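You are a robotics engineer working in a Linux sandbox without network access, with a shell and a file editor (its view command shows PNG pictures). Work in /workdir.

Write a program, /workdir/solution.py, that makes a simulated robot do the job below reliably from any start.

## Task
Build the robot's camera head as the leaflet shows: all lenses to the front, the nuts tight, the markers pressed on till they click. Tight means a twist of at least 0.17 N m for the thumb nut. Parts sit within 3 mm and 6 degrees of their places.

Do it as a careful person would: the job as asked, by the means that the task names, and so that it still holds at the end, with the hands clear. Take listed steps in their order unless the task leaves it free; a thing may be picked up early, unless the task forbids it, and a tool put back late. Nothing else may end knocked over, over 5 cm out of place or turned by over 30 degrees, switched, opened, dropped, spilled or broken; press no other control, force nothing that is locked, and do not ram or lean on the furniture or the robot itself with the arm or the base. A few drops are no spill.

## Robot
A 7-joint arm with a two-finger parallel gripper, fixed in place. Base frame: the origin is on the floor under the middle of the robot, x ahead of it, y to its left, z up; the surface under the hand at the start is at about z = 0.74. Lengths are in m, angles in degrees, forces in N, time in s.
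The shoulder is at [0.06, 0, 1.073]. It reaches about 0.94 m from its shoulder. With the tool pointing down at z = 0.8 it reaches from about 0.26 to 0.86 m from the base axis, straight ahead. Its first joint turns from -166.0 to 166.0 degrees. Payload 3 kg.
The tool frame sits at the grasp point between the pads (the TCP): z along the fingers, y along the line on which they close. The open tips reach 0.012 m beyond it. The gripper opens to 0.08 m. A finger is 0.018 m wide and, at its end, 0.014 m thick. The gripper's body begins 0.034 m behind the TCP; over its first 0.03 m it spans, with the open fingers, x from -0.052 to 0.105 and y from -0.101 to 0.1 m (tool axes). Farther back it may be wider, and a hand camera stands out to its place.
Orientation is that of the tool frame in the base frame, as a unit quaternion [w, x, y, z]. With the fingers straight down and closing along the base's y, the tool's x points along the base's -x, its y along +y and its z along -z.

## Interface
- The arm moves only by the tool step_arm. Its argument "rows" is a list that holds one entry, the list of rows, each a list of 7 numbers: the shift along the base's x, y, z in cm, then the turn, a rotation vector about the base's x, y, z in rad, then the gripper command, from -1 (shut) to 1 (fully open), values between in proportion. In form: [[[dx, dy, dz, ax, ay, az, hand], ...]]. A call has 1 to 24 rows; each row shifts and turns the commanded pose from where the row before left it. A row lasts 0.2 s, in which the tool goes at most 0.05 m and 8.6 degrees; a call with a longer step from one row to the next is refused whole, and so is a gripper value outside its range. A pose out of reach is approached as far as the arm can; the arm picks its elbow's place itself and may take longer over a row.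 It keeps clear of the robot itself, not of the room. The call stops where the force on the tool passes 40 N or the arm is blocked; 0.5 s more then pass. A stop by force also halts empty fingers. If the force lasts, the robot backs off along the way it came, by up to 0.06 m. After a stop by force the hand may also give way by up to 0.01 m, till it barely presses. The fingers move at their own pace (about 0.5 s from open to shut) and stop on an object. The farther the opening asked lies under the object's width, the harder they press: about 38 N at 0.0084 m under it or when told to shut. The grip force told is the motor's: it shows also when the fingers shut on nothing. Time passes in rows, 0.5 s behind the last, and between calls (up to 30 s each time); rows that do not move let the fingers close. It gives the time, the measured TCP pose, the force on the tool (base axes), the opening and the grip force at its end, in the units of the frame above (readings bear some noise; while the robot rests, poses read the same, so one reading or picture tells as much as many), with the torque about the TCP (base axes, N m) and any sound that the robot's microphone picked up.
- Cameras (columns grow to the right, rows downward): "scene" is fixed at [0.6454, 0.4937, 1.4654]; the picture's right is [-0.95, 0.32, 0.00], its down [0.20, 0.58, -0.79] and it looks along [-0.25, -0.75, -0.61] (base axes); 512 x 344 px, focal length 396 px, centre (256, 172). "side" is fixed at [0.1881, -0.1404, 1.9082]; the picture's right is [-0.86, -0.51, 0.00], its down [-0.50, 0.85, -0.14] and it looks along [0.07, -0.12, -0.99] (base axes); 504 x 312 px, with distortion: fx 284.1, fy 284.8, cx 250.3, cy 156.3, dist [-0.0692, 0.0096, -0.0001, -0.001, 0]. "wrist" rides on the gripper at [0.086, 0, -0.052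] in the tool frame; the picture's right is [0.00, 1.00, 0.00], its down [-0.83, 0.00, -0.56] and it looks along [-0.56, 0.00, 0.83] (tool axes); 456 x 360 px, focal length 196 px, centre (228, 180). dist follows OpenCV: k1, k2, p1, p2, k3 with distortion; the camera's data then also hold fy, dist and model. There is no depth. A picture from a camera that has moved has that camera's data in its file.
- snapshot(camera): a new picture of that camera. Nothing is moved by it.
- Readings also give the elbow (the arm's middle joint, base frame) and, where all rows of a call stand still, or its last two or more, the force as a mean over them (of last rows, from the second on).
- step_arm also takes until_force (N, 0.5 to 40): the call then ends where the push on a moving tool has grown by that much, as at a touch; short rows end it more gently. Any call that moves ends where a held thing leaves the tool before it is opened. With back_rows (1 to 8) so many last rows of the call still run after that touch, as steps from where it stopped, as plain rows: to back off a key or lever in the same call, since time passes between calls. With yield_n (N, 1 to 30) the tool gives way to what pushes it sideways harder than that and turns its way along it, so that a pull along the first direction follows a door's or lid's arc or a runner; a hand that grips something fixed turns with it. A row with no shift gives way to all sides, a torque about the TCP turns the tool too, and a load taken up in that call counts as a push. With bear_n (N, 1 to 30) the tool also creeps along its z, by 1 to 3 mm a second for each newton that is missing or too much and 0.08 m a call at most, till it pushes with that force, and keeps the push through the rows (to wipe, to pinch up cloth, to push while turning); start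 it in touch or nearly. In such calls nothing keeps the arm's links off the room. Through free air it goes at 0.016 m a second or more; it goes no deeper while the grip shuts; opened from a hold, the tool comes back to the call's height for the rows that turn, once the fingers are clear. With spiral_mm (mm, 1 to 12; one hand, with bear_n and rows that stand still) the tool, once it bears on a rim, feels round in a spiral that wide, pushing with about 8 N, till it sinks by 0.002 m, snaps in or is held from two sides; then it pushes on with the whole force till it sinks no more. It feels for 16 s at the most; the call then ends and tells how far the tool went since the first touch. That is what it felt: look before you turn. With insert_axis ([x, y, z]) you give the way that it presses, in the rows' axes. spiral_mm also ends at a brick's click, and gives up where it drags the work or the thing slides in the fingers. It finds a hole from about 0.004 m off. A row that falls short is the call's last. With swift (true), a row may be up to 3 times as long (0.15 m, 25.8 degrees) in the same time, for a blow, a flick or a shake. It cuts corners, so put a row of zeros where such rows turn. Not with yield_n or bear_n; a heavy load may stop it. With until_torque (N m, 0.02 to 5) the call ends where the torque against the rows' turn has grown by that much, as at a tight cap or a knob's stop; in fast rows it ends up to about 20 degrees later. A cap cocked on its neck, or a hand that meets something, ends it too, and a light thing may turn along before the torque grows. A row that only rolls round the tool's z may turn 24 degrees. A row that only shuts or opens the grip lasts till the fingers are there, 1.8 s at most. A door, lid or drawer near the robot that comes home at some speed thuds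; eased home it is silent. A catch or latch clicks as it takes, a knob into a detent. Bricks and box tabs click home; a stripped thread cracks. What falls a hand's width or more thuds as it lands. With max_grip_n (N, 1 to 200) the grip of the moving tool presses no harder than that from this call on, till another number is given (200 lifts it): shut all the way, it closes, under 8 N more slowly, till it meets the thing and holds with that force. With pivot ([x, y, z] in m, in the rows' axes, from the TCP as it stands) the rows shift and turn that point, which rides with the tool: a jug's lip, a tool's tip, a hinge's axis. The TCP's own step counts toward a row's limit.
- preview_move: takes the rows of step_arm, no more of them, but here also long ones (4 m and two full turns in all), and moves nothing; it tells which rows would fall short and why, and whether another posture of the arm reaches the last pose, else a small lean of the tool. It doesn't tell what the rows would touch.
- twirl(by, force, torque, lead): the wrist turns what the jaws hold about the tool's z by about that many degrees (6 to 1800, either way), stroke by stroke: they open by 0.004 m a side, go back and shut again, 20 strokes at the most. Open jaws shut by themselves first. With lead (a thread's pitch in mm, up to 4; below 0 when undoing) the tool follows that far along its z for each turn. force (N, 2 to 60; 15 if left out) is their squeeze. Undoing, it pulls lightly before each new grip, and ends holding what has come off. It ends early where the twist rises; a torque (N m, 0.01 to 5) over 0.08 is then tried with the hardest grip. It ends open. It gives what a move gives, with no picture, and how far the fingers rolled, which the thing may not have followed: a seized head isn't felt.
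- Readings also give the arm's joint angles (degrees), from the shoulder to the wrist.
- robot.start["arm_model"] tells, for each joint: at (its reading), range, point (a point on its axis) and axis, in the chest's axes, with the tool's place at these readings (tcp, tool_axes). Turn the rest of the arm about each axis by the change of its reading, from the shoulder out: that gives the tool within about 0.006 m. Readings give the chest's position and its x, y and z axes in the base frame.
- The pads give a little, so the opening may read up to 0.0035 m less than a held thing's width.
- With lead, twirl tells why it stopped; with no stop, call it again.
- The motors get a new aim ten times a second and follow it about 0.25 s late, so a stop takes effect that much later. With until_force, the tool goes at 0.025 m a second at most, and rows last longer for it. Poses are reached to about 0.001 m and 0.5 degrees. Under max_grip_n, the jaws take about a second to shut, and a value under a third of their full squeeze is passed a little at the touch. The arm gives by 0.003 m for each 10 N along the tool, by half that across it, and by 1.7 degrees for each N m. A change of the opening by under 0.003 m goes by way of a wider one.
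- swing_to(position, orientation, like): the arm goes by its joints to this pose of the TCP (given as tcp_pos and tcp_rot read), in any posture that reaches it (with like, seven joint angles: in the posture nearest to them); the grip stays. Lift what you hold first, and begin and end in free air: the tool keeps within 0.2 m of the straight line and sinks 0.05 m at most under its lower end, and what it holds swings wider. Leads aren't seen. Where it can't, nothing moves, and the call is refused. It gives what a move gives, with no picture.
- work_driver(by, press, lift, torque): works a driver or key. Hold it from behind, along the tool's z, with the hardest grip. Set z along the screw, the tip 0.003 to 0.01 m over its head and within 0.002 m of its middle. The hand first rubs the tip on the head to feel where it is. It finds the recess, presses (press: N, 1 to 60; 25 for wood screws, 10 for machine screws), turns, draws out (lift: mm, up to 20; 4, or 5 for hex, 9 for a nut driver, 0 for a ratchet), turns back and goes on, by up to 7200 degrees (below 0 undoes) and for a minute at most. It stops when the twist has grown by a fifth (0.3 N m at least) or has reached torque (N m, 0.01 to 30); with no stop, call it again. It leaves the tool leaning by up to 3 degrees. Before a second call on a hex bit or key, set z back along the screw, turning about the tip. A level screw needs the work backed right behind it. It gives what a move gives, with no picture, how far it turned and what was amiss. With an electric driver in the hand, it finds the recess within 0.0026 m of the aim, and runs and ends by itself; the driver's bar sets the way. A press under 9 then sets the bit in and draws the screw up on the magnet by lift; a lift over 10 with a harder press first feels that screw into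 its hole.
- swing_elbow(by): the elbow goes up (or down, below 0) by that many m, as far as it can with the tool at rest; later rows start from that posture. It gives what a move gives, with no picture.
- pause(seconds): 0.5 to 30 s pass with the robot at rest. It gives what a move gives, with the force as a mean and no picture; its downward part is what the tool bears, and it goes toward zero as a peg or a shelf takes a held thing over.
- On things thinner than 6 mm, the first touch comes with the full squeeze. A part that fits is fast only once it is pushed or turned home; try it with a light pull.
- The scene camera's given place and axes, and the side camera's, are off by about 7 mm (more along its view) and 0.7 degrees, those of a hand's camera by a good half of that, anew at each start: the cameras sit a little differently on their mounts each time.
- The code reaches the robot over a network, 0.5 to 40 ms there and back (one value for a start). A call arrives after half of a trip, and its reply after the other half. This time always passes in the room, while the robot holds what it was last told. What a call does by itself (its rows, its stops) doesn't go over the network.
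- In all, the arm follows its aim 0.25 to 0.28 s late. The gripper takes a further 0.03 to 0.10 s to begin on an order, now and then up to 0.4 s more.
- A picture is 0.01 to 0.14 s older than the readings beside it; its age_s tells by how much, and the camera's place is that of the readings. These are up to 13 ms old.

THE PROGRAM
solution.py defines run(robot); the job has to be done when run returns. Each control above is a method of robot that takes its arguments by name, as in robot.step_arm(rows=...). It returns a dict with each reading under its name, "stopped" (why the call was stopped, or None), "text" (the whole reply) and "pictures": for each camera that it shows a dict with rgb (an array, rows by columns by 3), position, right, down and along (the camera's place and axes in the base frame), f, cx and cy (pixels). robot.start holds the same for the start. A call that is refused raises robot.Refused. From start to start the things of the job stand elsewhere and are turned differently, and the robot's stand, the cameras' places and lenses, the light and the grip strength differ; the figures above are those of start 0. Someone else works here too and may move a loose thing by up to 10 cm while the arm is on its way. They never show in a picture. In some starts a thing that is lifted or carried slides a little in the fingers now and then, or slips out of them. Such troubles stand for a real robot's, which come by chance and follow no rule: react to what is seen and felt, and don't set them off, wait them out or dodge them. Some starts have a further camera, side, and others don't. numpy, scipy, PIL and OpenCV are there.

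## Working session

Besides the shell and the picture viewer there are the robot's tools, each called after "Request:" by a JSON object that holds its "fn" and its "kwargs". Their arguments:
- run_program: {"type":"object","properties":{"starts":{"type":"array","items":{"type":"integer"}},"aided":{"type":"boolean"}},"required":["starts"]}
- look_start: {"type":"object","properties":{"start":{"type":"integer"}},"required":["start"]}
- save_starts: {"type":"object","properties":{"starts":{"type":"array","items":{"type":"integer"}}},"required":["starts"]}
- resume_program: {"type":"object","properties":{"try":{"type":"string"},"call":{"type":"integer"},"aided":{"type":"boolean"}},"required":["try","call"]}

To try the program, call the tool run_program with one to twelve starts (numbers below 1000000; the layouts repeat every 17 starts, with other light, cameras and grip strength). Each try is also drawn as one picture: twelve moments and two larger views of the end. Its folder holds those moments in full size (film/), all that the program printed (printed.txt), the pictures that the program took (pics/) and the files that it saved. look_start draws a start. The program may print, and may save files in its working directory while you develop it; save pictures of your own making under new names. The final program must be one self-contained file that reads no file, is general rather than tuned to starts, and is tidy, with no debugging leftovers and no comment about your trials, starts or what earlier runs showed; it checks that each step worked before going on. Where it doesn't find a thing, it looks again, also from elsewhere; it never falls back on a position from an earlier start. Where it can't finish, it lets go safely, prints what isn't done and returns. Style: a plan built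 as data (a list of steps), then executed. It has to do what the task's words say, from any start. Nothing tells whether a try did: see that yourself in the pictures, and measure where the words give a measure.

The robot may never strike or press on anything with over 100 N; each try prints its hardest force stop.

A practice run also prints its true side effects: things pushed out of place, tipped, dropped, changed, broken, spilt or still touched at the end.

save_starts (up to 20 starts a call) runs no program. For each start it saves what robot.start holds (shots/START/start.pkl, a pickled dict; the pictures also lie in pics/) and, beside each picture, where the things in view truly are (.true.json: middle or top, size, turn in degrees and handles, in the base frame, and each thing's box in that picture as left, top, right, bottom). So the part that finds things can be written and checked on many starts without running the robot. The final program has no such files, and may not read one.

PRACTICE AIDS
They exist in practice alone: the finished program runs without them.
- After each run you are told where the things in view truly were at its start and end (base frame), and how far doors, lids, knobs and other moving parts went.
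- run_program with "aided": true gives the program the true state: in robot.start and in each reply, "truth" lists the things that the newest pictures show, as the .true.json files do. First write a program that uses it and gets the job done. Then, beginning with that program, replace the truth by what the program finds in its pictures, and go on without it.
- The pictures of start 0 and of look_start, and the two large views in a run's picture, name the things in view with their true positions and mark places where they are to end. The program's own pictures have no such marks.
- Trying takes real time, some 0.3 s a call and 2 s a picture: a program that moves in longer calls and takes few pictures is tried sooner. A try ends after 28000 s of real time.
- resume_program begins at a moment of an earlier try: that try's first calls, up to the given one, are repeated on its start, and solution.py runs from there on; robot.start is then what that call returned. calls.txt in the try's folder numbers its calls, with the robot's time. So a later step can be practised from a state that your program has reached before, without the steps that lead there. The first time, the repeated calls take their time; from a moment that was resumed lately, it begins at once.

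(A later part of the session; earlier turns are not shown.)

```bash
cd /workdir && cat src/c_vision.py src/d_search.py
```

```text
# ---------------------------------------------------------------- pictures

LIGHT_WEIGHT = 0.5


def tones(rgb):
    """Colours as log lightness and two log ratios, in which a colour cast is a mere shift."""
    log = np.log(np.asarray(rgb, np.float32) + np.float32(12))
    r, g, b = log[..., 0], log[..., 1], log[..., 2]
    return np.stack([LIGHT_WEIGHT * (r + g + b) / 3, r - g, b - g], axis=-1)


TONES = tones(list(COLOURS.values()))


# Paints that are told apart only by their shading form one family: (paints, dimmest, brightest, glare).
FAMILIES = {
    "table": (["table"], 0.55, 1.35, 35), "light": (["metal", "white", "ball"], 0.53, 1.2, 40),
    "dark": (["dark", "foot"], 0.2, 1.2, 0), "teal": (["teal"], 0.4, 1.2, 45), "blue": (["blue"], 0.3, 1.2, 60),
    "orange": (["orange"], 0.55, 1.2, 50), "red": (["red", "bore"], 0.45, 1.8, 25),
    "gold": (["yellow", "brass"], 0.35, 1.8, 50), "green": (["green"], 0.5, 1.2, 12),
}
FAMILY = np.array([max((k for k, family in enumerate(FAMILIES.values()) if name in family[0]), default=-1)
                   for name in COLOURS])
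GRADES = 48


def family_chart():
    """For each colour of a coarse cube, how likely it is to belong to each family."""
    values = 255 * ((np.arange(GRADES) + 0.5) / GRADES) ** 2
    cube = tones(np.stack(np.meshgrid(values, values, values, indexing="ij"), -1).reshape(-1, 3))
    distances = []
    for paints, dimmest, brightest, glare in FAMILIES.values():
        samples = [np.minimum(shade * np.array(COLOURS[paint]) + shine, 255) for paint in paints
                   for shade in np.geomspace(dimmest, brightest, 16) for shine in np.linspace(0, glare, 4)]
        distances.append(cKDTree(tones(samples)).query(cube)[0])
    likelihood = (1 + (np.array(distances).T / 0.09) ** 2) ** -3.0
    return (255 * likelihood / likelihood.sum(1, keepdims=True)).astype(np.uint8).reshape(GRADES, GRADES, GRADES, -1)


FAMILY_CHART = family_chart()


class View:
    """One picture and the camera that took it."""

    def __init__(self, picture, blockers=()):
        self.raw = np.asarray(picture["rgb"], np.float32)
        axes = np.array([picture["right"], picture["down"], picture["along"]]).T
        self.told = frame(picture["position"], Rotation.from_matrix(axes).as_matrix())
        self.focal = np.array([picture["f"], picture.get("fy", picture["f"])], float)
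        self.centre = np.array([picture["cx"], picture["cy"]]) - 0.5
        self.size = np.array(self.raw.shape[1::-1])
        if picture.get("dist") is not None:
            matrix = np.array([[self.focal[0], 0, self.centre[0]], [0, self.focal[1], self.centre[1]], [0, 0, 1]])
            self.raw = cv2.undistort(self.raw, matrix, np.array(picture["dist"], float))
        self.pose, self.rgb, self.blockers = self.told, self.raw, list(blockers)

    def balanced(self, gain, correction):
        """Takes out the camera's colour cast and the error of its mount."""
        self.pose = self.told @ correction
        self.rgb = np.minimum(self.raw * gain.astype(np.float32), np.float32(255 * gain.min()))
        return self

    def families(self):
        grade = (GRADES * np.sqrt(np.minimum(cv2.GaussianBlur(self.rgb, (3, 3), 0.5), 254) / 255)).astype(int)
        return FAMILY_CHART[grade[..., 0], grade[..., 1], grade[..., 2]]

    def unblocked(self):
        """The pixels that the hand, or what it holds, does not cover."""
        mask = np.ones(self.raw.shape[:2], np.uint8)
        for model, pose in self.blockers:
            for solid in model.solids:
                cv2.fillConvexPoly(mask, cv2.convexHull(self.project(apply(pose, solid.points)).astype(np.int32)), 0)
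        return cv2.erode(mask, np.ones((9, 9), np.uint8))

    @property
    def eye(self):
        return self.pose[:3, 3]

    def project(self, points):
        local = (points - self.eye) @ self.pose[:3, :3]
        return local[..., :2] / np.maximum(local[..., 2:], 1e-3) * self.focal + self.centre

    def rays(self, pixels):
        flat = (np.asarray(pixels, float) - self.centre) / self.focal
        return unit(np.concatenate([flat, np.ones_like(flat[..., :1])], -1) @ self.pose[:3, :3].T)

    def on_level(self, pixels, z):
        rays = self.rays(pixels)
        return self.eye + rays * ((z - self.eye[2]) / np.minimum(rays[..., 2:], -1e-3))

    def shows(self, pixels, margin=2):
        return ((pixels >= margin) & (pixels <= self.size - 1 - margin)).all(-1)

    def sample(self, image, pixels):
        grid = np.ascontiguousarray(pixels, np.float32)
        return cv2.remap(image, grid, None, cv2.INTER_LINEAR, borderMode=cv2.BORDER_REPLICATE)

    def cast(self, things, pixels):
        """For each pixel the distance to the nearest of the (model, pose) things, its paint and index."""
        rays = self.rays(pixels)
        reach, paint = np.full(len(rays), np.inf), np.full(len(rays), PAINT["table"])
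        owner = np.full(len(rays), -1)
        for index, (model, pose) in enumerate(things):
            run, solid = model.cast((self.eye - pose[:3, 3]) @ pose[:3, :3], rays @ pose[:3, :3])
            nearer = run < reach
            reach[nearer], paint[nearer], owner[nearer] = run[nearer], model.paints[solid[nearer]], index
        return reach, paint, owner


# ---------------------------------------------------------------- fitting models to edges

Outline = namedtuple("Outline", "points normals weights inside outside")


def visible_outline(view, model, pose, others=(), most=400):
    """The model's edge points at which the picture should change from one paint to another."""
    points, along, outward, lengths, solids = model.outline((view.eye - pose[:3, 3]) @ pose[:3, :3])
    world = apply(pose, points)
    pixels = view.project(world)
    tangent = view.project(apply(pose, points + 1e-4 * along)) - pixels
    normals = unit(tangent[:, ::-1] * [1, -1])
    normals *= np.sign((normals * (view.project(apply(pose, points + 1e-4 * outward)) - pixels)).sum(1))[:, None]
    weights = np.linalg.norm(tangent, axis=1) * lengths / 1e-4
    keep = np.flatnonzero(view.shows(pixels, 3))
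    keep = keep[::max(1, len(keep) // most)]
    things = [(model, pose), *others, *view.blockers]
    sides = pixels[keep] + np.array([-0.25, 0.35, 1.6])[:, None, None] * normals[keep]
    reach, paint, owner = (a.reshape(3, -1) for a in view.cast(things, sides.reshape(-1, 2)))
    distance = np.linalg.norm(world[keep] - view.eye, axis=1)
    inside = model.paints[solids[keep]]
    good = (owner[0] == 0) & (paint[0] == inside) & (paint[1] != inside) & (paint[2] != inside)
    good &= (reach[1] > distance - 1.0 * MM) & ((owner[2] <= 0) | (reach[2] > distance - 3 * MM))
    keep = keep[good]
    return Outline(points[keep], normals[keep], weights[keep], inside[good], paint[1][good])


def find_edges(view, outline, pose, span):
    """Searches across the outline for the expected change of colour: its pixels and its clearness."""
    pixels = view.project(apply(pose, outline.points))
    steps = np.arange(-round(2 * span) - 5, round(2 * span) + 6) / 2
    line = pixels[:, None] + steps[:, None] * outline.normals[:, None]
    beside = outline.normals[:, None, ::-1] * [0.7, -0.7]
    rgb = sum(view.sample(view.rgb, line + k * beside) for k in (-1, 0, 1)) / 3
    tone = tones(rgb)
    expected = TONES[outline.outside] - TONES[outline.inside]
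    size = np.maximum(np.linalg.norm(expected, axis=1), 0.2)[:, None]
    change = tone[:, 8:-2] - tone[:, 2:-8]
    match = (change * unit(expected)[:, None]).sum(2)
    match = np.maximum(match, 0) ** 2 / (np.linalg.norm(change, axis=2) + 1e-6) / size
    best = (np.minimum(match, 1 + 0.2 * match) * np.exp(-0.5 * (steps[5:-5] / (span + 0.5)) ** 2)).argmax(1)
    rows = np.arange(len(best))[:, None]
    window = rgb[rows, best[:, None] + np.arange(11)]
    direction = unit(window[:, 8] - window[:, 2])
    slope = np.maximum(((window[:, 2:] - window[:, :-2]) * direction[:, None]).sum(2), 0) ** 2 + 1e-6
    slope *= np.array([0.1, 0.5, 0.9, 1, 1, 1, 0.9, 0.5, 0.1])
    offset = steps[5 + best] + (slope * (np.arange(9) - 4) / 2).sum(1) / slope.sum(1)
    return pixels + offset[:, None] * outline.normals, np.clip(match[rows[:, 0], best] / 0.4, 0, 1)


def slack(x=0.0, y=0.0, z=0.0, roll=0.0, pitch=0.0, yaw=0.0):
    """How far a pose may be off: mm along and degrees about three axes. Zero holds it."""
    return np.r_[np.array([x, y, z]) * MM, np.radians([roll, pitch, yaw])]


FLAT = slack(x=20, y=20, yaw=20)
Fit = namedtuple("Fit", "pose support length by_paint correction spread")


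def fit(model, pose, views, free=FLAT, spans=(6, 3, 1.5, 1), others=(), axes=np.eye(3), mount=None, most=400):
    """Moves the model till its outline lies on the edges in the views.

    With mount (a slack) the camera's place on the hand is found along with it."""
    pivot = frame(apply(pose, model.middle), axes)
    in_pivot = inverse(pivot) @ pose
    scale = np.r_[free, np.zeros(6) if mount is None else mount]
    loose = np.flatnonzero(scale)
    cameras = [view.pose for view in views]

    def place(values):
        full = np.zeros(12)
        full[loose] = values * scale[loose]
        if mount is not None:
            for view, camera in zip(views, cameras):
                view.pose = camera @ twist(full[6:])
        return pivot @ twist(full[:6]) @ in_pivot

    def misses(values):
        now = place(values)
        return np.concatenate([((view.project(apply(now, outline.points)) - found) * outline.normals).sum(1)
                               for view, outline, (found, _) in zip(views, outlines, edges)])

    values, normal = np.zeros(len(loose)), np.eye(len(loose))
    for span in spans:
        pose = place(values)
        outlines = [visible_outline(view, model, pose, others, most) for view in views]
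        seen = [i for i, outline in enumerate(outlines) if len(outline.points)]
        if sum(len(outline.points) for outline in outlines) < 8:
            return Fit(pose, 0.0, 0.0, {}, None, np.full(6, np.inf))
        edges = [find_edges(views[i], outline, pose, span) if i in seen else (np.zeros((0, 2)), np.zeros(0))
                 for i, outline in enumerate(outlines)]
        lengths = np.concatenate([outline.weights for outline in outlines])
        clear = np.concatenate([clearness for _, clearness in edges])
        miss = misses(values)
        if len(loose):
            slope = np.array([(misses(values + 1e-3 * e) - miss) / 1e-3 for e in np.eye(len(loose))]).T
            change = np.zeros(len(loose))
            for width in (1.0, 0.6, 0.4, 0.3):
                weight = lengths * clear / (1 + ((miss + slope @ change) / (width * max(span, 1.3))) ** 2) ** 2
                normal = slope.T @ (weight[:, None] * slope) + np.eye(len(loose))
                change = -np.linalg.solve(normal, slope.T @ (weight * miss) + values)
            values = values + change
    agree = lengths * clear * np.exp(-0.5 * (misses(values) / 0.9) ** 2)
    paints = np.concatenate([outline.inside for outline in outlines])
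    by_paint = {name: (agree[paints == k].sum(), lengths[paints == k].sum()) for name, k in PAINT.items()}
    spread = np.zeros(12)
    spread[loose] = np.sqrt(np.diag(np.linalg.inv(normal))) * scale[loose]
    pose = place(values)
    return Fit(pose, agree.sum() / lengths.sum(), lengths.sum(), by_paint, inverse(views[0].told) @ views[0].pose, spread)



# ---------------------------------------------------------------- searching the table

LEVELS = tuple((8 * np.arange(7) - 1) * MM)


class Evidence:
    """The colour families that the views agree on, in a grid of cells at some heights over a floor."""

    def __init__(self, views, middle, half, floor, cell, heights):
        self.floor, self.cell, self.heights = floor, cell, tuple(heights)
        steps = np.arange(-half, half, cell)
        grid = np.stack(np.meshgrid(middle[0] + steps, middle[1] + steps), -1)
        self.width, self.places = len(steps), grid.reshape(-1, 2)
        self.shares = np.zeros((len(heights), len(FAMILIES), len(self.places)), np.float32)
        for level, height in enumerate(heights):
            points = np.dstack([grid, np.full(grid.shape[:2], floor + height)])
            total, weights = 0, 1e-3
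            for view in views:
                pixels, sight = view.project(points), view.eye - points
                steepness = sight[..., 2] ** 2 / (sight ** 2).sum(-1)
                weight = (view.shows(pixels) * view.sample(view.unblocked, pixels) * steepness ** 2).astype(np.float32)
                total, weights = total + weight[..., None] * view.sample(view.families, pixels), weights + weight
            self.shares[level] = (total / weights[..., None] / 255).reshape(-1, len(FAMILIES)).T


@functools.cache
def template(model, cell, heights):
    """Points in and round a model that look the same from all sides: (family, weight, levels, places) groups."""
    random = np.random.default_rng(0)
    low, high = model.corners.min(0), model.corners.max(0)
    levels = random.choice([k for k, z in enumerate(heights) if z <= high[2] + cell / 2], 2500)
    points = np.c_[random.uniform(low[:2] - 2.5 * cell, high[:2] + 2.5 * cell, (len(levels), 2)), np.array(heights)[levels]]
    votes = np.zeros((len(points), len(FAMILIES) + 1))
    for lean, yaw in [(0, 0)] * 2 + [(25, yaw) for yaw in range(0, 360, 45)]:
        eye = model.middle + 0.6 * (turn("z", yaw) @ turn("y", lean))[:3, 2]
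        reach, solid = model.cast(eye, unit(points + random.normal(0, cell / 4, points.shape) - eye))
        votes[np.arange(len(points)), np.where(np.isfinite(reach), FAMILY[model.paints[solid]], 0)] += 0.1
    groups = []
    for family in range(len(FAMILIES)):
        chosen = np.flatnonzero(votes[:, family] > 0.75)
        if len(chosen) >= 5:
            groups.append((family, np.sqrt(len(chosen)), levels[chosen[:60]], points[chosen[:60], :2]))
    return groups


def leaflet_template():
    """The leaflet is told by its lower edge: table before and beside it, paper behind it."""
    def group(family, xs, ys):
        places = np.array(list(itertools.product(xs, ys))) * MM
        return list(FAMILIES).index(family), np.sqrt(len(places)), np.zeros(len(places), int), places

    along = range(-200, 201, 20)
    return [group("table", along, (-10,)), group("light", along, (10, 22)),
            group("table", (-226,), range(-12, 13, 3)), group("table", (226,), range(-12, 13, 3))]


def search(model, evidence, turns, count, allowed=True):
    """The upright poses at which the model best matches the evidence, as (score, pose), the best first."""
    ring, *body = leaflet_template() if model is LEAFLET.model else template(model, evidence.cell, evidence.heights)
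    family, _, levels, places = max(body, key=lambda group: group[1])
    anchor = np.linalg.norm(places - places.mean(0), axis=1).argmin()
    cells = np.flatnonzero((evidence.shares[levels[anchor], family] > 0.2) & allowed)
    if model.radius > 20 * evidence.cell:
        cells = cells[(cells + cells // evidence.width) % 2 == 0]
    scores = np.zeros((len(turns), len(cells)))

    def agreement(group, yaw):
        shifts = np.round((group[3] - places[anchor]) @ turn("z", yaw)[:2, :2].T / evidence.cell).astype(int)
        offsets = (group[2] * len(FAMILIES) + group[0]) * len(evidence.places) + shifts @ [1, evidence.width]
        return evidence.shares.take(offsets[:, None] + cells, mode="clip").mean(0)

    for row, yaw in enumerate(turns):
        inside = sum(group[1] * np.log(0.1 + 0.9 * agreement(group, yaw)) for group in body) / sum(g[1] for g in body)
        around = agreement(ring, yaw)
        scores[row] = np.exp(inside) * (around if model.radius > 0.09 else around + 0.7 * agreement((1, *ring[1:]), yaw))
    found = []
    while len(found) < count and scores.size and scores.max() > 0.1:
        row, column = np.unravel_index(scores.argmax(), scores.shape)
        spot = evidence.places[cells[column]]
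        pose = frame([*spot, evidence.floor]) @ turn("z", turns[row]) @ frame([*-places[anchor], 0])
        found.append((scores[row, column], pose))
        scores[:, np.linalg.norm(evidence.places[cells] - spot, axis=1) < min(model.radius, 40 * MM)] = 0
    return found


def nearest_views(views, model, pose, count):
    """The views that show most of the model."""
    points = apply(pose, model.edges[::max(1, len(model.edges) // 40), :3])

    def worth(view):
        pixels = view.project(points)
        seen = view.shows(pixels) * view.sample(view.unblocked, pixels[None])[0]
        return seen.mean() ** 2 / np.linalg.norm(view.eye - points.mean(0)) ** 2

    ranked = sorted(((worth(view), k) for k, view in enumerate(views)), reverse=True)
    return [views[k] for value, k in ranked[:count] if value > 0.15 * ranked[0][0]]


# Shade and glare make one family pass for another.
MISTAKEN = np.eye(len(FAMILIES))
for seen, meant, share in (("dark", "light", 0.4), ("light", "dark", 0.4), ("table", "green", 0.6), ("dark", "red", 0.5)):
    MISTAKEN[list(FAMILIES).index(seen), list(FAMILIES).index(meant)] = share


def likeness(model, pose, views, others=()):
    """How well the pixels that the model would cover show its colours."""
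    agree, count = 0.0, 1e-9
    for view in views:
        corners = view.project(apply(pose, model.corners))
        low, high = np.maximum(corners.min(0), 0).astype(int), np.minimum(corners.max(0) + 1, view.size).astype(int)
        if (high <= low).any():
            continue
        stride = max(1, int(np.sqrt(np.prod(high - low) / 2500)))
        pixels = np.stack(np.meshgrid(*(np.arange(a, b, stride) for a, b in zip(low, high))), -1).reshape(-1, 2)
        pixels = pixels[view.unblocked[pixels[:, 1], pixels[:, 0]] > 0]
        _, paint, owner = view.cast([(model, pose), *others], pixels)
        own = (owner == 0) & (FAMILY[paint] >= 0)
        pixels, paint = pixels[own], paint[own]
        shares = view.families[pixels[:, 1], pixels[:, 0]] / 255
        shares = shares @ MISTAKEN
        own = shares[np.arange(len(paint)), FAMILY[paint]]
        agree, count = agree + stride ** 2 * own.sum(), count + stride ** 2 * len(own)
    return agree / count
```

```bash
cd /workdir && cat src/e_arm.py src/f_bench.py
```

```text
# ---------------------------------------------------------------- the arm

DOWN = np.diag([-1.0, 1.0, -1.0, 1.0])
SHOULDER = np.array([0.06, 0.0, 1.073])
MAST = np.array([-0.165, 0.175])
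UPPER_ARM, FOREARM, ELBOW_OFFSET, WRIST_OFFSET, HAND_LENGTH = 316.0, 384.0, 82.5, 88.0, 207.0
JOINTS = [("z", at()), ("y", at()), ("z", at(ELBOW_OFFSET, 0, UPPER_ARM)), ("y", at(-ELBOW_OFFSET, 0, FOREARM)),
          ("z", at()), ("y", at(-WRIST_OFFSET)), ("z", at(z=HAND_LENGTH))]
LOWEST, HIGHEST = np.array([[-155, -92, -155, 34, -60, -8, -198], [155, 92, 155, 171, 60, 165, 108]])
WRIST_SWINGS = np.array([0] + [s * a for a in (3, 6, 10, 15, 20, 26, 33, 41, 50, 60) for s in (-1, 1)])
FULL_OPENING = 80.0
EYE = np.array([86.0, 0.0, -52.0])


def azimuth(point):
    return np.degrees(np.arctan2(point[1] - SHOULDER[1], point[0] - SHOULDER[0]))


def radius(point):
    return np.hypot(*(point[:2] - SHOULDER[:2]))


def polar(r, degrees, z):
    return np.r_[SHOULDER[:2] + r * turn("z", degrees)[:2, 0], z]


def tool_pose(position, yaw, lean=0.0):
    """Fingers down; the camera looks along the yaw, and a lean tips the fingers that way."""
    return shifted(turn("z", yaw) @ DOWN @ turn("y", -lean), position)


def links(joints):
    """The frames before each joint and, last, that of the tool."""
    frames = [frame(SHOULDER)]
    for (axis, link), angle in zip(JOINTS, joints):
        frames.append(frames[-1] @ turn(axis, angle) @ link)
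    return frames


def postures(pose):
    """Joint angles that reach the pose, one row for each of several ways that the wrist may point, and their costs."""
    flange = pose[:3, 3] - HAND_LENGTH * MM * pose[:3, 2] - SHOULDER
    outward = np.cross(pose[:3, 2], np.cross(UP, flange)) @ pose[:3, :3]
    j7 = np.arctan2(outward[1], -outward[0]) + np.radians(WRIST_SWINGS)
    hand = Rotation.from_matrix(pose[:3, :3]) * Rotation.from_rotvec(np.outer(-j7, UP))
    wrist = flange + hand.apply([WRIST_OFFSET * MM, 0, 0])
    upper, fore = np.hypot(UPPER_ARM, ELBOW_OFFSET) * MM, np.hypot(FOREARM, ELBOW_OFFSET) * MM
    stretch = ((wrist ** 2).sum(1) - upper ** 2 - fore ** 2) / (2 * upper * fore)
    j4 = np.arccos(np.clip(stretch, -1, 1)) + np.arctan2(ELBOW_OFFSET, UPPER_ARM) + np.arctan2(ELBOW_OFFSET, FOREARM)
    under = MM * (ELBOW_OFFSET * (np.cos(j4) - 1) - UPPER_ARM * np.sin(j4))
    along = MM * (ELBOW_OFFSET * np.sin(j4) + UPPER_ARM * np.cos(j4) + FOREARM)
    x, y, z = hand.apply(wrist, inverse=True).T
    j5 = np.arcsin(np.clip(-y / under, -1, 1))
    j6 = np.arctan2(under * np.cos(j5), along) - np.arctan2(x, z)
    arm = (hand * Rotation.from_euler("YZY", -np.c_[j6, j5, j4])).as_matrix()
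    side = np.where(arm[:, 2, 0] < 0, 1, -1)
    j1 = np.arctan2(side * arm[:, 1, 2], side * arm[:, 0, 2])
    j2, j3 = side * np.arccos(np.clip(arm[:, 2, 2], -1, 1)), np.arctan2(side * arm[:, 2, 1], -side * arm[:, 2, 0])
    joints = wrap(np.degrees(np.c_[j1, j2, j3, j4, j5, j6, j7]) - (LOWEST + HIGHEST) / 2) + (LOWEST + HIGHEST) / 2

    elbow = arm @ (MM * np.array([ELBOW_OFFSET, 0, UPPER_ARM]))
    bulge = wrist + hand.apply([0, 75 * MM, 0])
    bones = [0 * elbow, elbow, bulge, flange + 0 * elbow, pose[:3, 3] - SHOULDER + 0 * elbow]
    spine = SHOULDER + np.vstack([np.linspace(a, b, 6) for a, b in itertools.pairwise(bones)])
    clear = np.linalg.norm(spine[..., :2] - MAST, axis=-1).min(0) > 0.11
    elbow_up = arm[:, :, 1] @ np.cross(UP, flange) > 0
    good = clear & elbow_up & (stretch < 1) & ((LOWEST < joints) & (joints < HIGHEST)).all(1)
    cost = (joints[:, 4] / 25) ** 2 + (arm[:, 2, 1] / 0.35) ** 2 + (joints[:, 2] / 45) ** 2
    return joints, np.where(good, cost, np.inf)


def posture(pose):
    """The easiest joint angles that reach the pose with room to spare, and how strained they are: or None and infinity."""
    joints, costs = postures(pose)
    best = costs.argmin()
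    return joints[best] if costs[best] < np.inf else None, costs[best]


def blend(a, b, share):
    """The pose on the straight way from a to b."""
    rotation = Rotation.from_rotvec(share * rotation_between(a, b)).as_matrix() @ a[:3, :3]
    return frame(a[:3, 3] + share * (b[:3, 3] - a[:3, 3]), rotation)


def straight(a, b, step=30 * MM):
    count = max(np.linalg.norm(b[:3, 3] - a[:3, 3]) / step, np.linalg.norm(rotation_between(a, b)) / 0.1, 1)
    count = int(np.ceil(count))
    return [blend(a, b, (k + 1) / count) for k in range(count)]


def apart(a, b):
    """The distance in mm and the angle in degrees between two poses."""
    return np.linalg.norm(a[:3, 3] - b[:3, 3]) / MM, np.degrees(np.linalg.norm(rotation_between(a, b)))


class Arm:
    """Moves the tool and keeps its latest readings."""

    def __init__(self, robot):
        self.robot, self.reply = robot, robot.start
        self.aim, self.opening, self.sounds = self.pose, FULL_OPENING, []

    @property
    def pose(self):
        return frame(self.reply["tcp_pos"], Rotation.from_quat(np.roll(self.reply["tcp_rot"], -1)).as_matrix())

    @property
    def joints(self):
        return np.array(self.reply["joint angles"], float)

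    @property
    def width(self):
        return self.reply["gripper_width"] / MM

    def call(self, control, **arguments):
        """Runs one of the robot's controls, after which the arm aims at where it stands."""
        self.reply = getattr(self.robot, control)(**arguments)
        self.aim = self.pose
        self.sounds += re.findall(r"\w+", str(self.reply.get("heard", "")))
        return self.reply

    def follow(self, poses, **options):
        """Goes through the poses, one a row. Tells whether it got through without a stop."""
        hand = float(np.clip(2 * self.opening / FULL_OPENING - 1, -1, 1))
        for first in range(0, len(poses), 24):
            part = poses[first:first + 24]
            rows = [[*(100 * (b[:3, 3] - a[:3, 3])).tolist(), *rotation_between(a, b).tolist(), hand]
                    for a, b in itertools.pairwise([self.aim, *part])]
            if self.call("step_arm", rows=[rows], **options)["stopped"]:
                return False
            self.aim = part[-1]
        return True

    def move(self, pose, step=30 * MM, **options):
        """Goes straight to the pose from where the readings say that the tool is."""
        self.aim = self.pose
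        return self.follow(straight(self.aim, pose, step), **options)

    def bear(self, force, **options):
        """Presses straight down with this force."""
        self.follow([self.aim] * 8, bear_n=force, insert_axis=[0, 0, -1], **options)
        self.aim = self.pose

    def swing(self, pose, joints):
        """Goes to the pose by the joints. Tells whether it got there."""
        orientation = np.roll(Rotation.from_matrix(pose[:3, :3]).as_quat(), 1)
        try:
            self.call("swing_to", position=pose[:3, 3].tolist(), orientation=orientation.tolist(), like=joints.tolist())
        except self.robot.Refused:
            return False
        return apart(self.pose, pose)[0] < 10

    def grip(self, opening, **options):
        self.opening = opening
        self.follow([self.aim], **options)


# ---------------------------------------------------------------- room for the hand

class Thing:
    """One thing on the table. It rides with its host, be that another thing or the arm."""

    def __init__(self, kind, pose, host=None):
        self.kind, self.seated = kind, False
        self.put(pose, host)

    def put(self, pose, host=None):
        local = pose if host is None else inverse(host.pose) @ pose
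        self.host, self.local = host, frame(local[:3, 3], Rotation.from_matrix(local[:3, :3]).as_matrix())

    @property
    def pose(self):
        return self.local if self.host is None else self.host.pose @ self.local

    @property
    def middle(self):
        return apply(self.pose, self.kind.model.middle)


def hand_boxes(opening):
    """The hand as boxes in tool axes: a range in mm along x, y and z for each."""
    half = opening / 2
    slices = [(9, 0, 15.5, (3, 12)), (9, 0, 17, (-6, 3)), (10, 0, 20, (-13, -6)), (10, 1, 23, (-20, -13)),
              (10.5, 2, 26, (-34, -20))]
    fingers = [((-x, x), (s * (half + inner), s * (half + outer))[::s], z)
               for x, inner, outer, z in slices for s in (-1, 1)]
    return np.array(fingers + [((-21, 21), (-102, 102), (-60, -34)), ((-32, 32), (-102, 102), (-110, -60)),
                               ((-52, -21), (-35, 35), (-85, -46)), ((21, 107), (-20, 20), (-85, -46)),
                               ((-95, 95), (-95, 95), (-270, -110))])


def hang(tool, boxes):
    """How far the boxes reach down below the grasp point."""
    return -MM * (boxes * tool[2, :3, None]).min(2).sum(1).min()


class Room:
    """The table and the things on it, as the hand has to keep clear of them."""

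    def __init__(self, things, table):
        self.table = table
        self.points = np.vstack([apply(thing.pose, thing.kind.skin) for thing in things]).astype(np.float32)

    def gap(self, tool, boxes, enough=12.0):
        """The least distance in mm, up to enough, between the boxes that ride with the tool and all else."""
        lowest = tool[2, 3] - hang(tool, boxes)
        local = apply(inverse(tool).astype(np.float32), self.points[self.points[:, 2] > lowest - enough * MM]) / MM
        gap = min(enough, (lowest - self.table) / MM)
        local = local[(np.abs(local[:, :2]) < np.abs(boxes[:, :2]).max() + enough).all(1)]
        for low, high in boxes.transpose(0, 2, 1):
            near = local[(local[:, 2] > low[2] - gap) & (local[:, 2] < high[2] + gap)]
            if len(near):
                gap = min(gap, np.sqrt((np.clip(near, low, high) - near) ** 2 @ np.ones(3)).min())
        return gap


# ---------------------------------------------------------------- planning grasps and ways

Grasp = namedtuple("Grasp", "tool width cost")
Route = namedtuple("Route", "cost grasp pick opening place")
HOVER, RELEASE = 35.0, 5.0
STEEPEST = 70.0


@functools.cache
def grasps(kind):
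    """Every way to hold a part: the tool's pose in the part's own axes."""
    found, part = [], Room([Thing(kind, np.eye(4))], -1.0)
    angles = [*range(-24, 25, 6), *range(30, 331, 15)]
    for grip in kind.grips:
        axis, first = {"x": (np.eye(3)[0], -UP), "y": (np.eye(3)[1], -UP), "z": (UP, np.eye(3)[0])}[grip.axis]
        sides = (1,) if grip.axis != "z" and len(kind.turns) > 1 else (1, -1)
        for (rank, depth), side, angle in itertools.product(enumerate(grip.depths), sides, angles):
            axes = frame(np.array(grip.middle) * MM, np.c_[np.cross(side * axis, first), side * axis, first])
            tool = axes @ turn("y", angle) @ at(z=-depth)
            if part.gap(tool, hand_boxes(grip.width + 6), 3.0) > 2:
                found.append(Grasp(tool, grip.width, grip.cost + 1.5 * rank))
    return found


def lean_of(tool):
    return np.degrees(np.arccos(np.clip(-tool[..., 2, 2], -1, 1)))


def roll_cost(tool):
    """Grows as the last joint nears the ends of its range."""
    return (wrap(azimuth(tool[:3, 3]) - heading(tool) - 135) / 120) ** 4


def way_out(pose):
    """The line along which the hand comes to and leaves a part that has this pose."""
    return pose[:3, 2] if pose[2, 2] > 0.9 else UP


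def crowding(tool, line, opening, room):
    """How tight it is for the hand along a line to this pose: infinite where there is no room."""
    boxes, gap = hand_boxes(opening), 12.0
    for back in (0, 10, 22, HOVER):
        gap = room.gap(shifted(tool, back * MM * line), boxes, gap)
        if gap < 1:
            return np.inf
    return 30 / gap - 2.5


def best_turn(kind, pose, grasp, room, margins, side_leans=(0,)):
    """The best of the like ways to have the part at this pose in that grasp: cost, tool pose and opening."""
    tools = [(pose @ symmetry @ grasp.tool @ turn("x", side), side) for side in side_leans for symmetry in kind.turns]
    options = [(lean_of(tool) / 4 + abs(side) + roll_cost(tool), tool) for tool, side in tools if lean_of(tool) < STEEPEST]
    best, line = (np.inf, None, None), way_out(pose)
    for least, tool in sorted(options, key=lambda option: option[0]):
        if least + 2.5 >= best[0]:
            break
        strain = posture(tool)[1]
        if strain < np.inf and posture(shifted(tool, (HOVER + 15) * MM * line))[1] < np.inf:
            for rank, margin in enumerate(margins):
                if least + strain + rank + 1 < best[0]:
                    cost = least + strain + rank + crowding(tool, line, grasp.width + margin, room)
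                    best = min(best, (cost, tool, grasp.width + margin), key=lambda option: option[0])
    return best


def plan_route(thing, goals, room):
    """The best grasp with which to take the thing to one of the (pose, cost) goals, or None."""
    kind, options = thing.kind, []
    for (goal, extra), grasp in itertools.product(goals, grasps(kind)):
        leans = [lean_of(pose @ np.array(kind.turns) @ grasp.tool).min() for pose in (thing.pose, goal)]
        if max(leans) < STEEPEST:
            options.append((extra + grasp.cost + sum(leans) / 4, extra, grasp, goal))
    best = Route(np.inf, None, None, None, None)
    side_leans = (0,) if kind.round else (0, 6, -6, 12, -12)
    for least, extra, grasp, goal in sorted(options, key=lambda option: option[0])[:200]:
        if least + 4 >= best.cost:
            break
        place_cost, place, _ = best_turn(kind, goal, grasp, room, (RELEASE,))
        if extra + grasp.cost + place_cost < best.cost:
            pick_cost, pick, opening = best_turn(kind, thing.pose, grasp, room, (14, 7), side_leans)
            cost = extra + grasp.cost + pick_cost + place_cost
            best = min(best, Route(cost, grasp, pick, opening, place), key=lambda route: route.cost)
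    return best if best.grasp else None


def raised(pose, z):
    """The pose lifted to a height, drawn towards the middle of the arm's reach if need be, with its joints."""
    for share in np.arange(0, 1.01, 0.1):
        place = pose[:3, 3]
        higher = frame(polar(radius(place) + share * (0.55 - radius(place)), azimuth(place), max(z, place[2])), pose[:3, :3])
        joints = posture(higher)[0]
        if joints is not None:
            return higher, joints
    return None, None


def plan_way(start, goal, boxes, room, lowest):
    """The lowest clear way between two poses: where to rise to, then the poses and joint angles to swing through."""
    ends = [min(room.gap(pose, boxes, 10.0) - 2, 8.0) for pose in (start, goal)]
    for z in lowest + np.array([0, 25, 50, 75, 100, 130, 160, 200, 250, 300]) * MM:
        (top, first), (over, last) = raised(start, z), raised(goal, z)
        if top is None or over is None:
            continue
        count = 2 + int(np.abs(last - first) @ [0.5, 0.5, 0.3, 0.3, 0.15, 0.15, 0.1])
        checks = [(links(joints)[-1], 14.0) for joints in np.linspace(first, last, count)]
        checks += [(pose, ends[0]) for pose in straight(start, top)] + [(pose, ends[1]) for pose in straight(goal, over)]
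        if all(room.gap(pose, boxes, need + 1) >= need for pose, need in checks):
            between = np.linspace(first, last, 2 + int(abs(last[0] - first[0]) / 60))[1:-1]
            return top, [(links(joints)[-1], joints) for joints in between] + [(over, last)]
    return None


def plan_vantage(point, bearing, tilt, distance, boxes, room):
    """A pose from which the hand's camera sees the point about along this bearing and tilt, or None."""
    options = []
    for aside, lean, off_axis, far in itertools.product(range(-180, 180, 20), range(-30, 31, 15), (8, 22, 36), (1, 1.4, 2, 3)):
        sight = turn("y", -off_axis)[:3, 2]
        tool = tool_pose(point, bearing + aside, lean) @ at(*-(EYE + far * distance * sight))
        cost = abs(aside) / 15 + abs(lean + off_axis - tilt) / 5 + abs(lean) / 15 + abs(off_axis - 22) / 14
        options.append((cost + 6 * (far - 1) + roll_cost(tool), tool))
    for _, tool in sorted(options, key=lambda option: option[0]):
        if posture(tool)[1] < 6 and room.gap(tool, boxes, 22.0) >= 22:
            return tool
    return None
```

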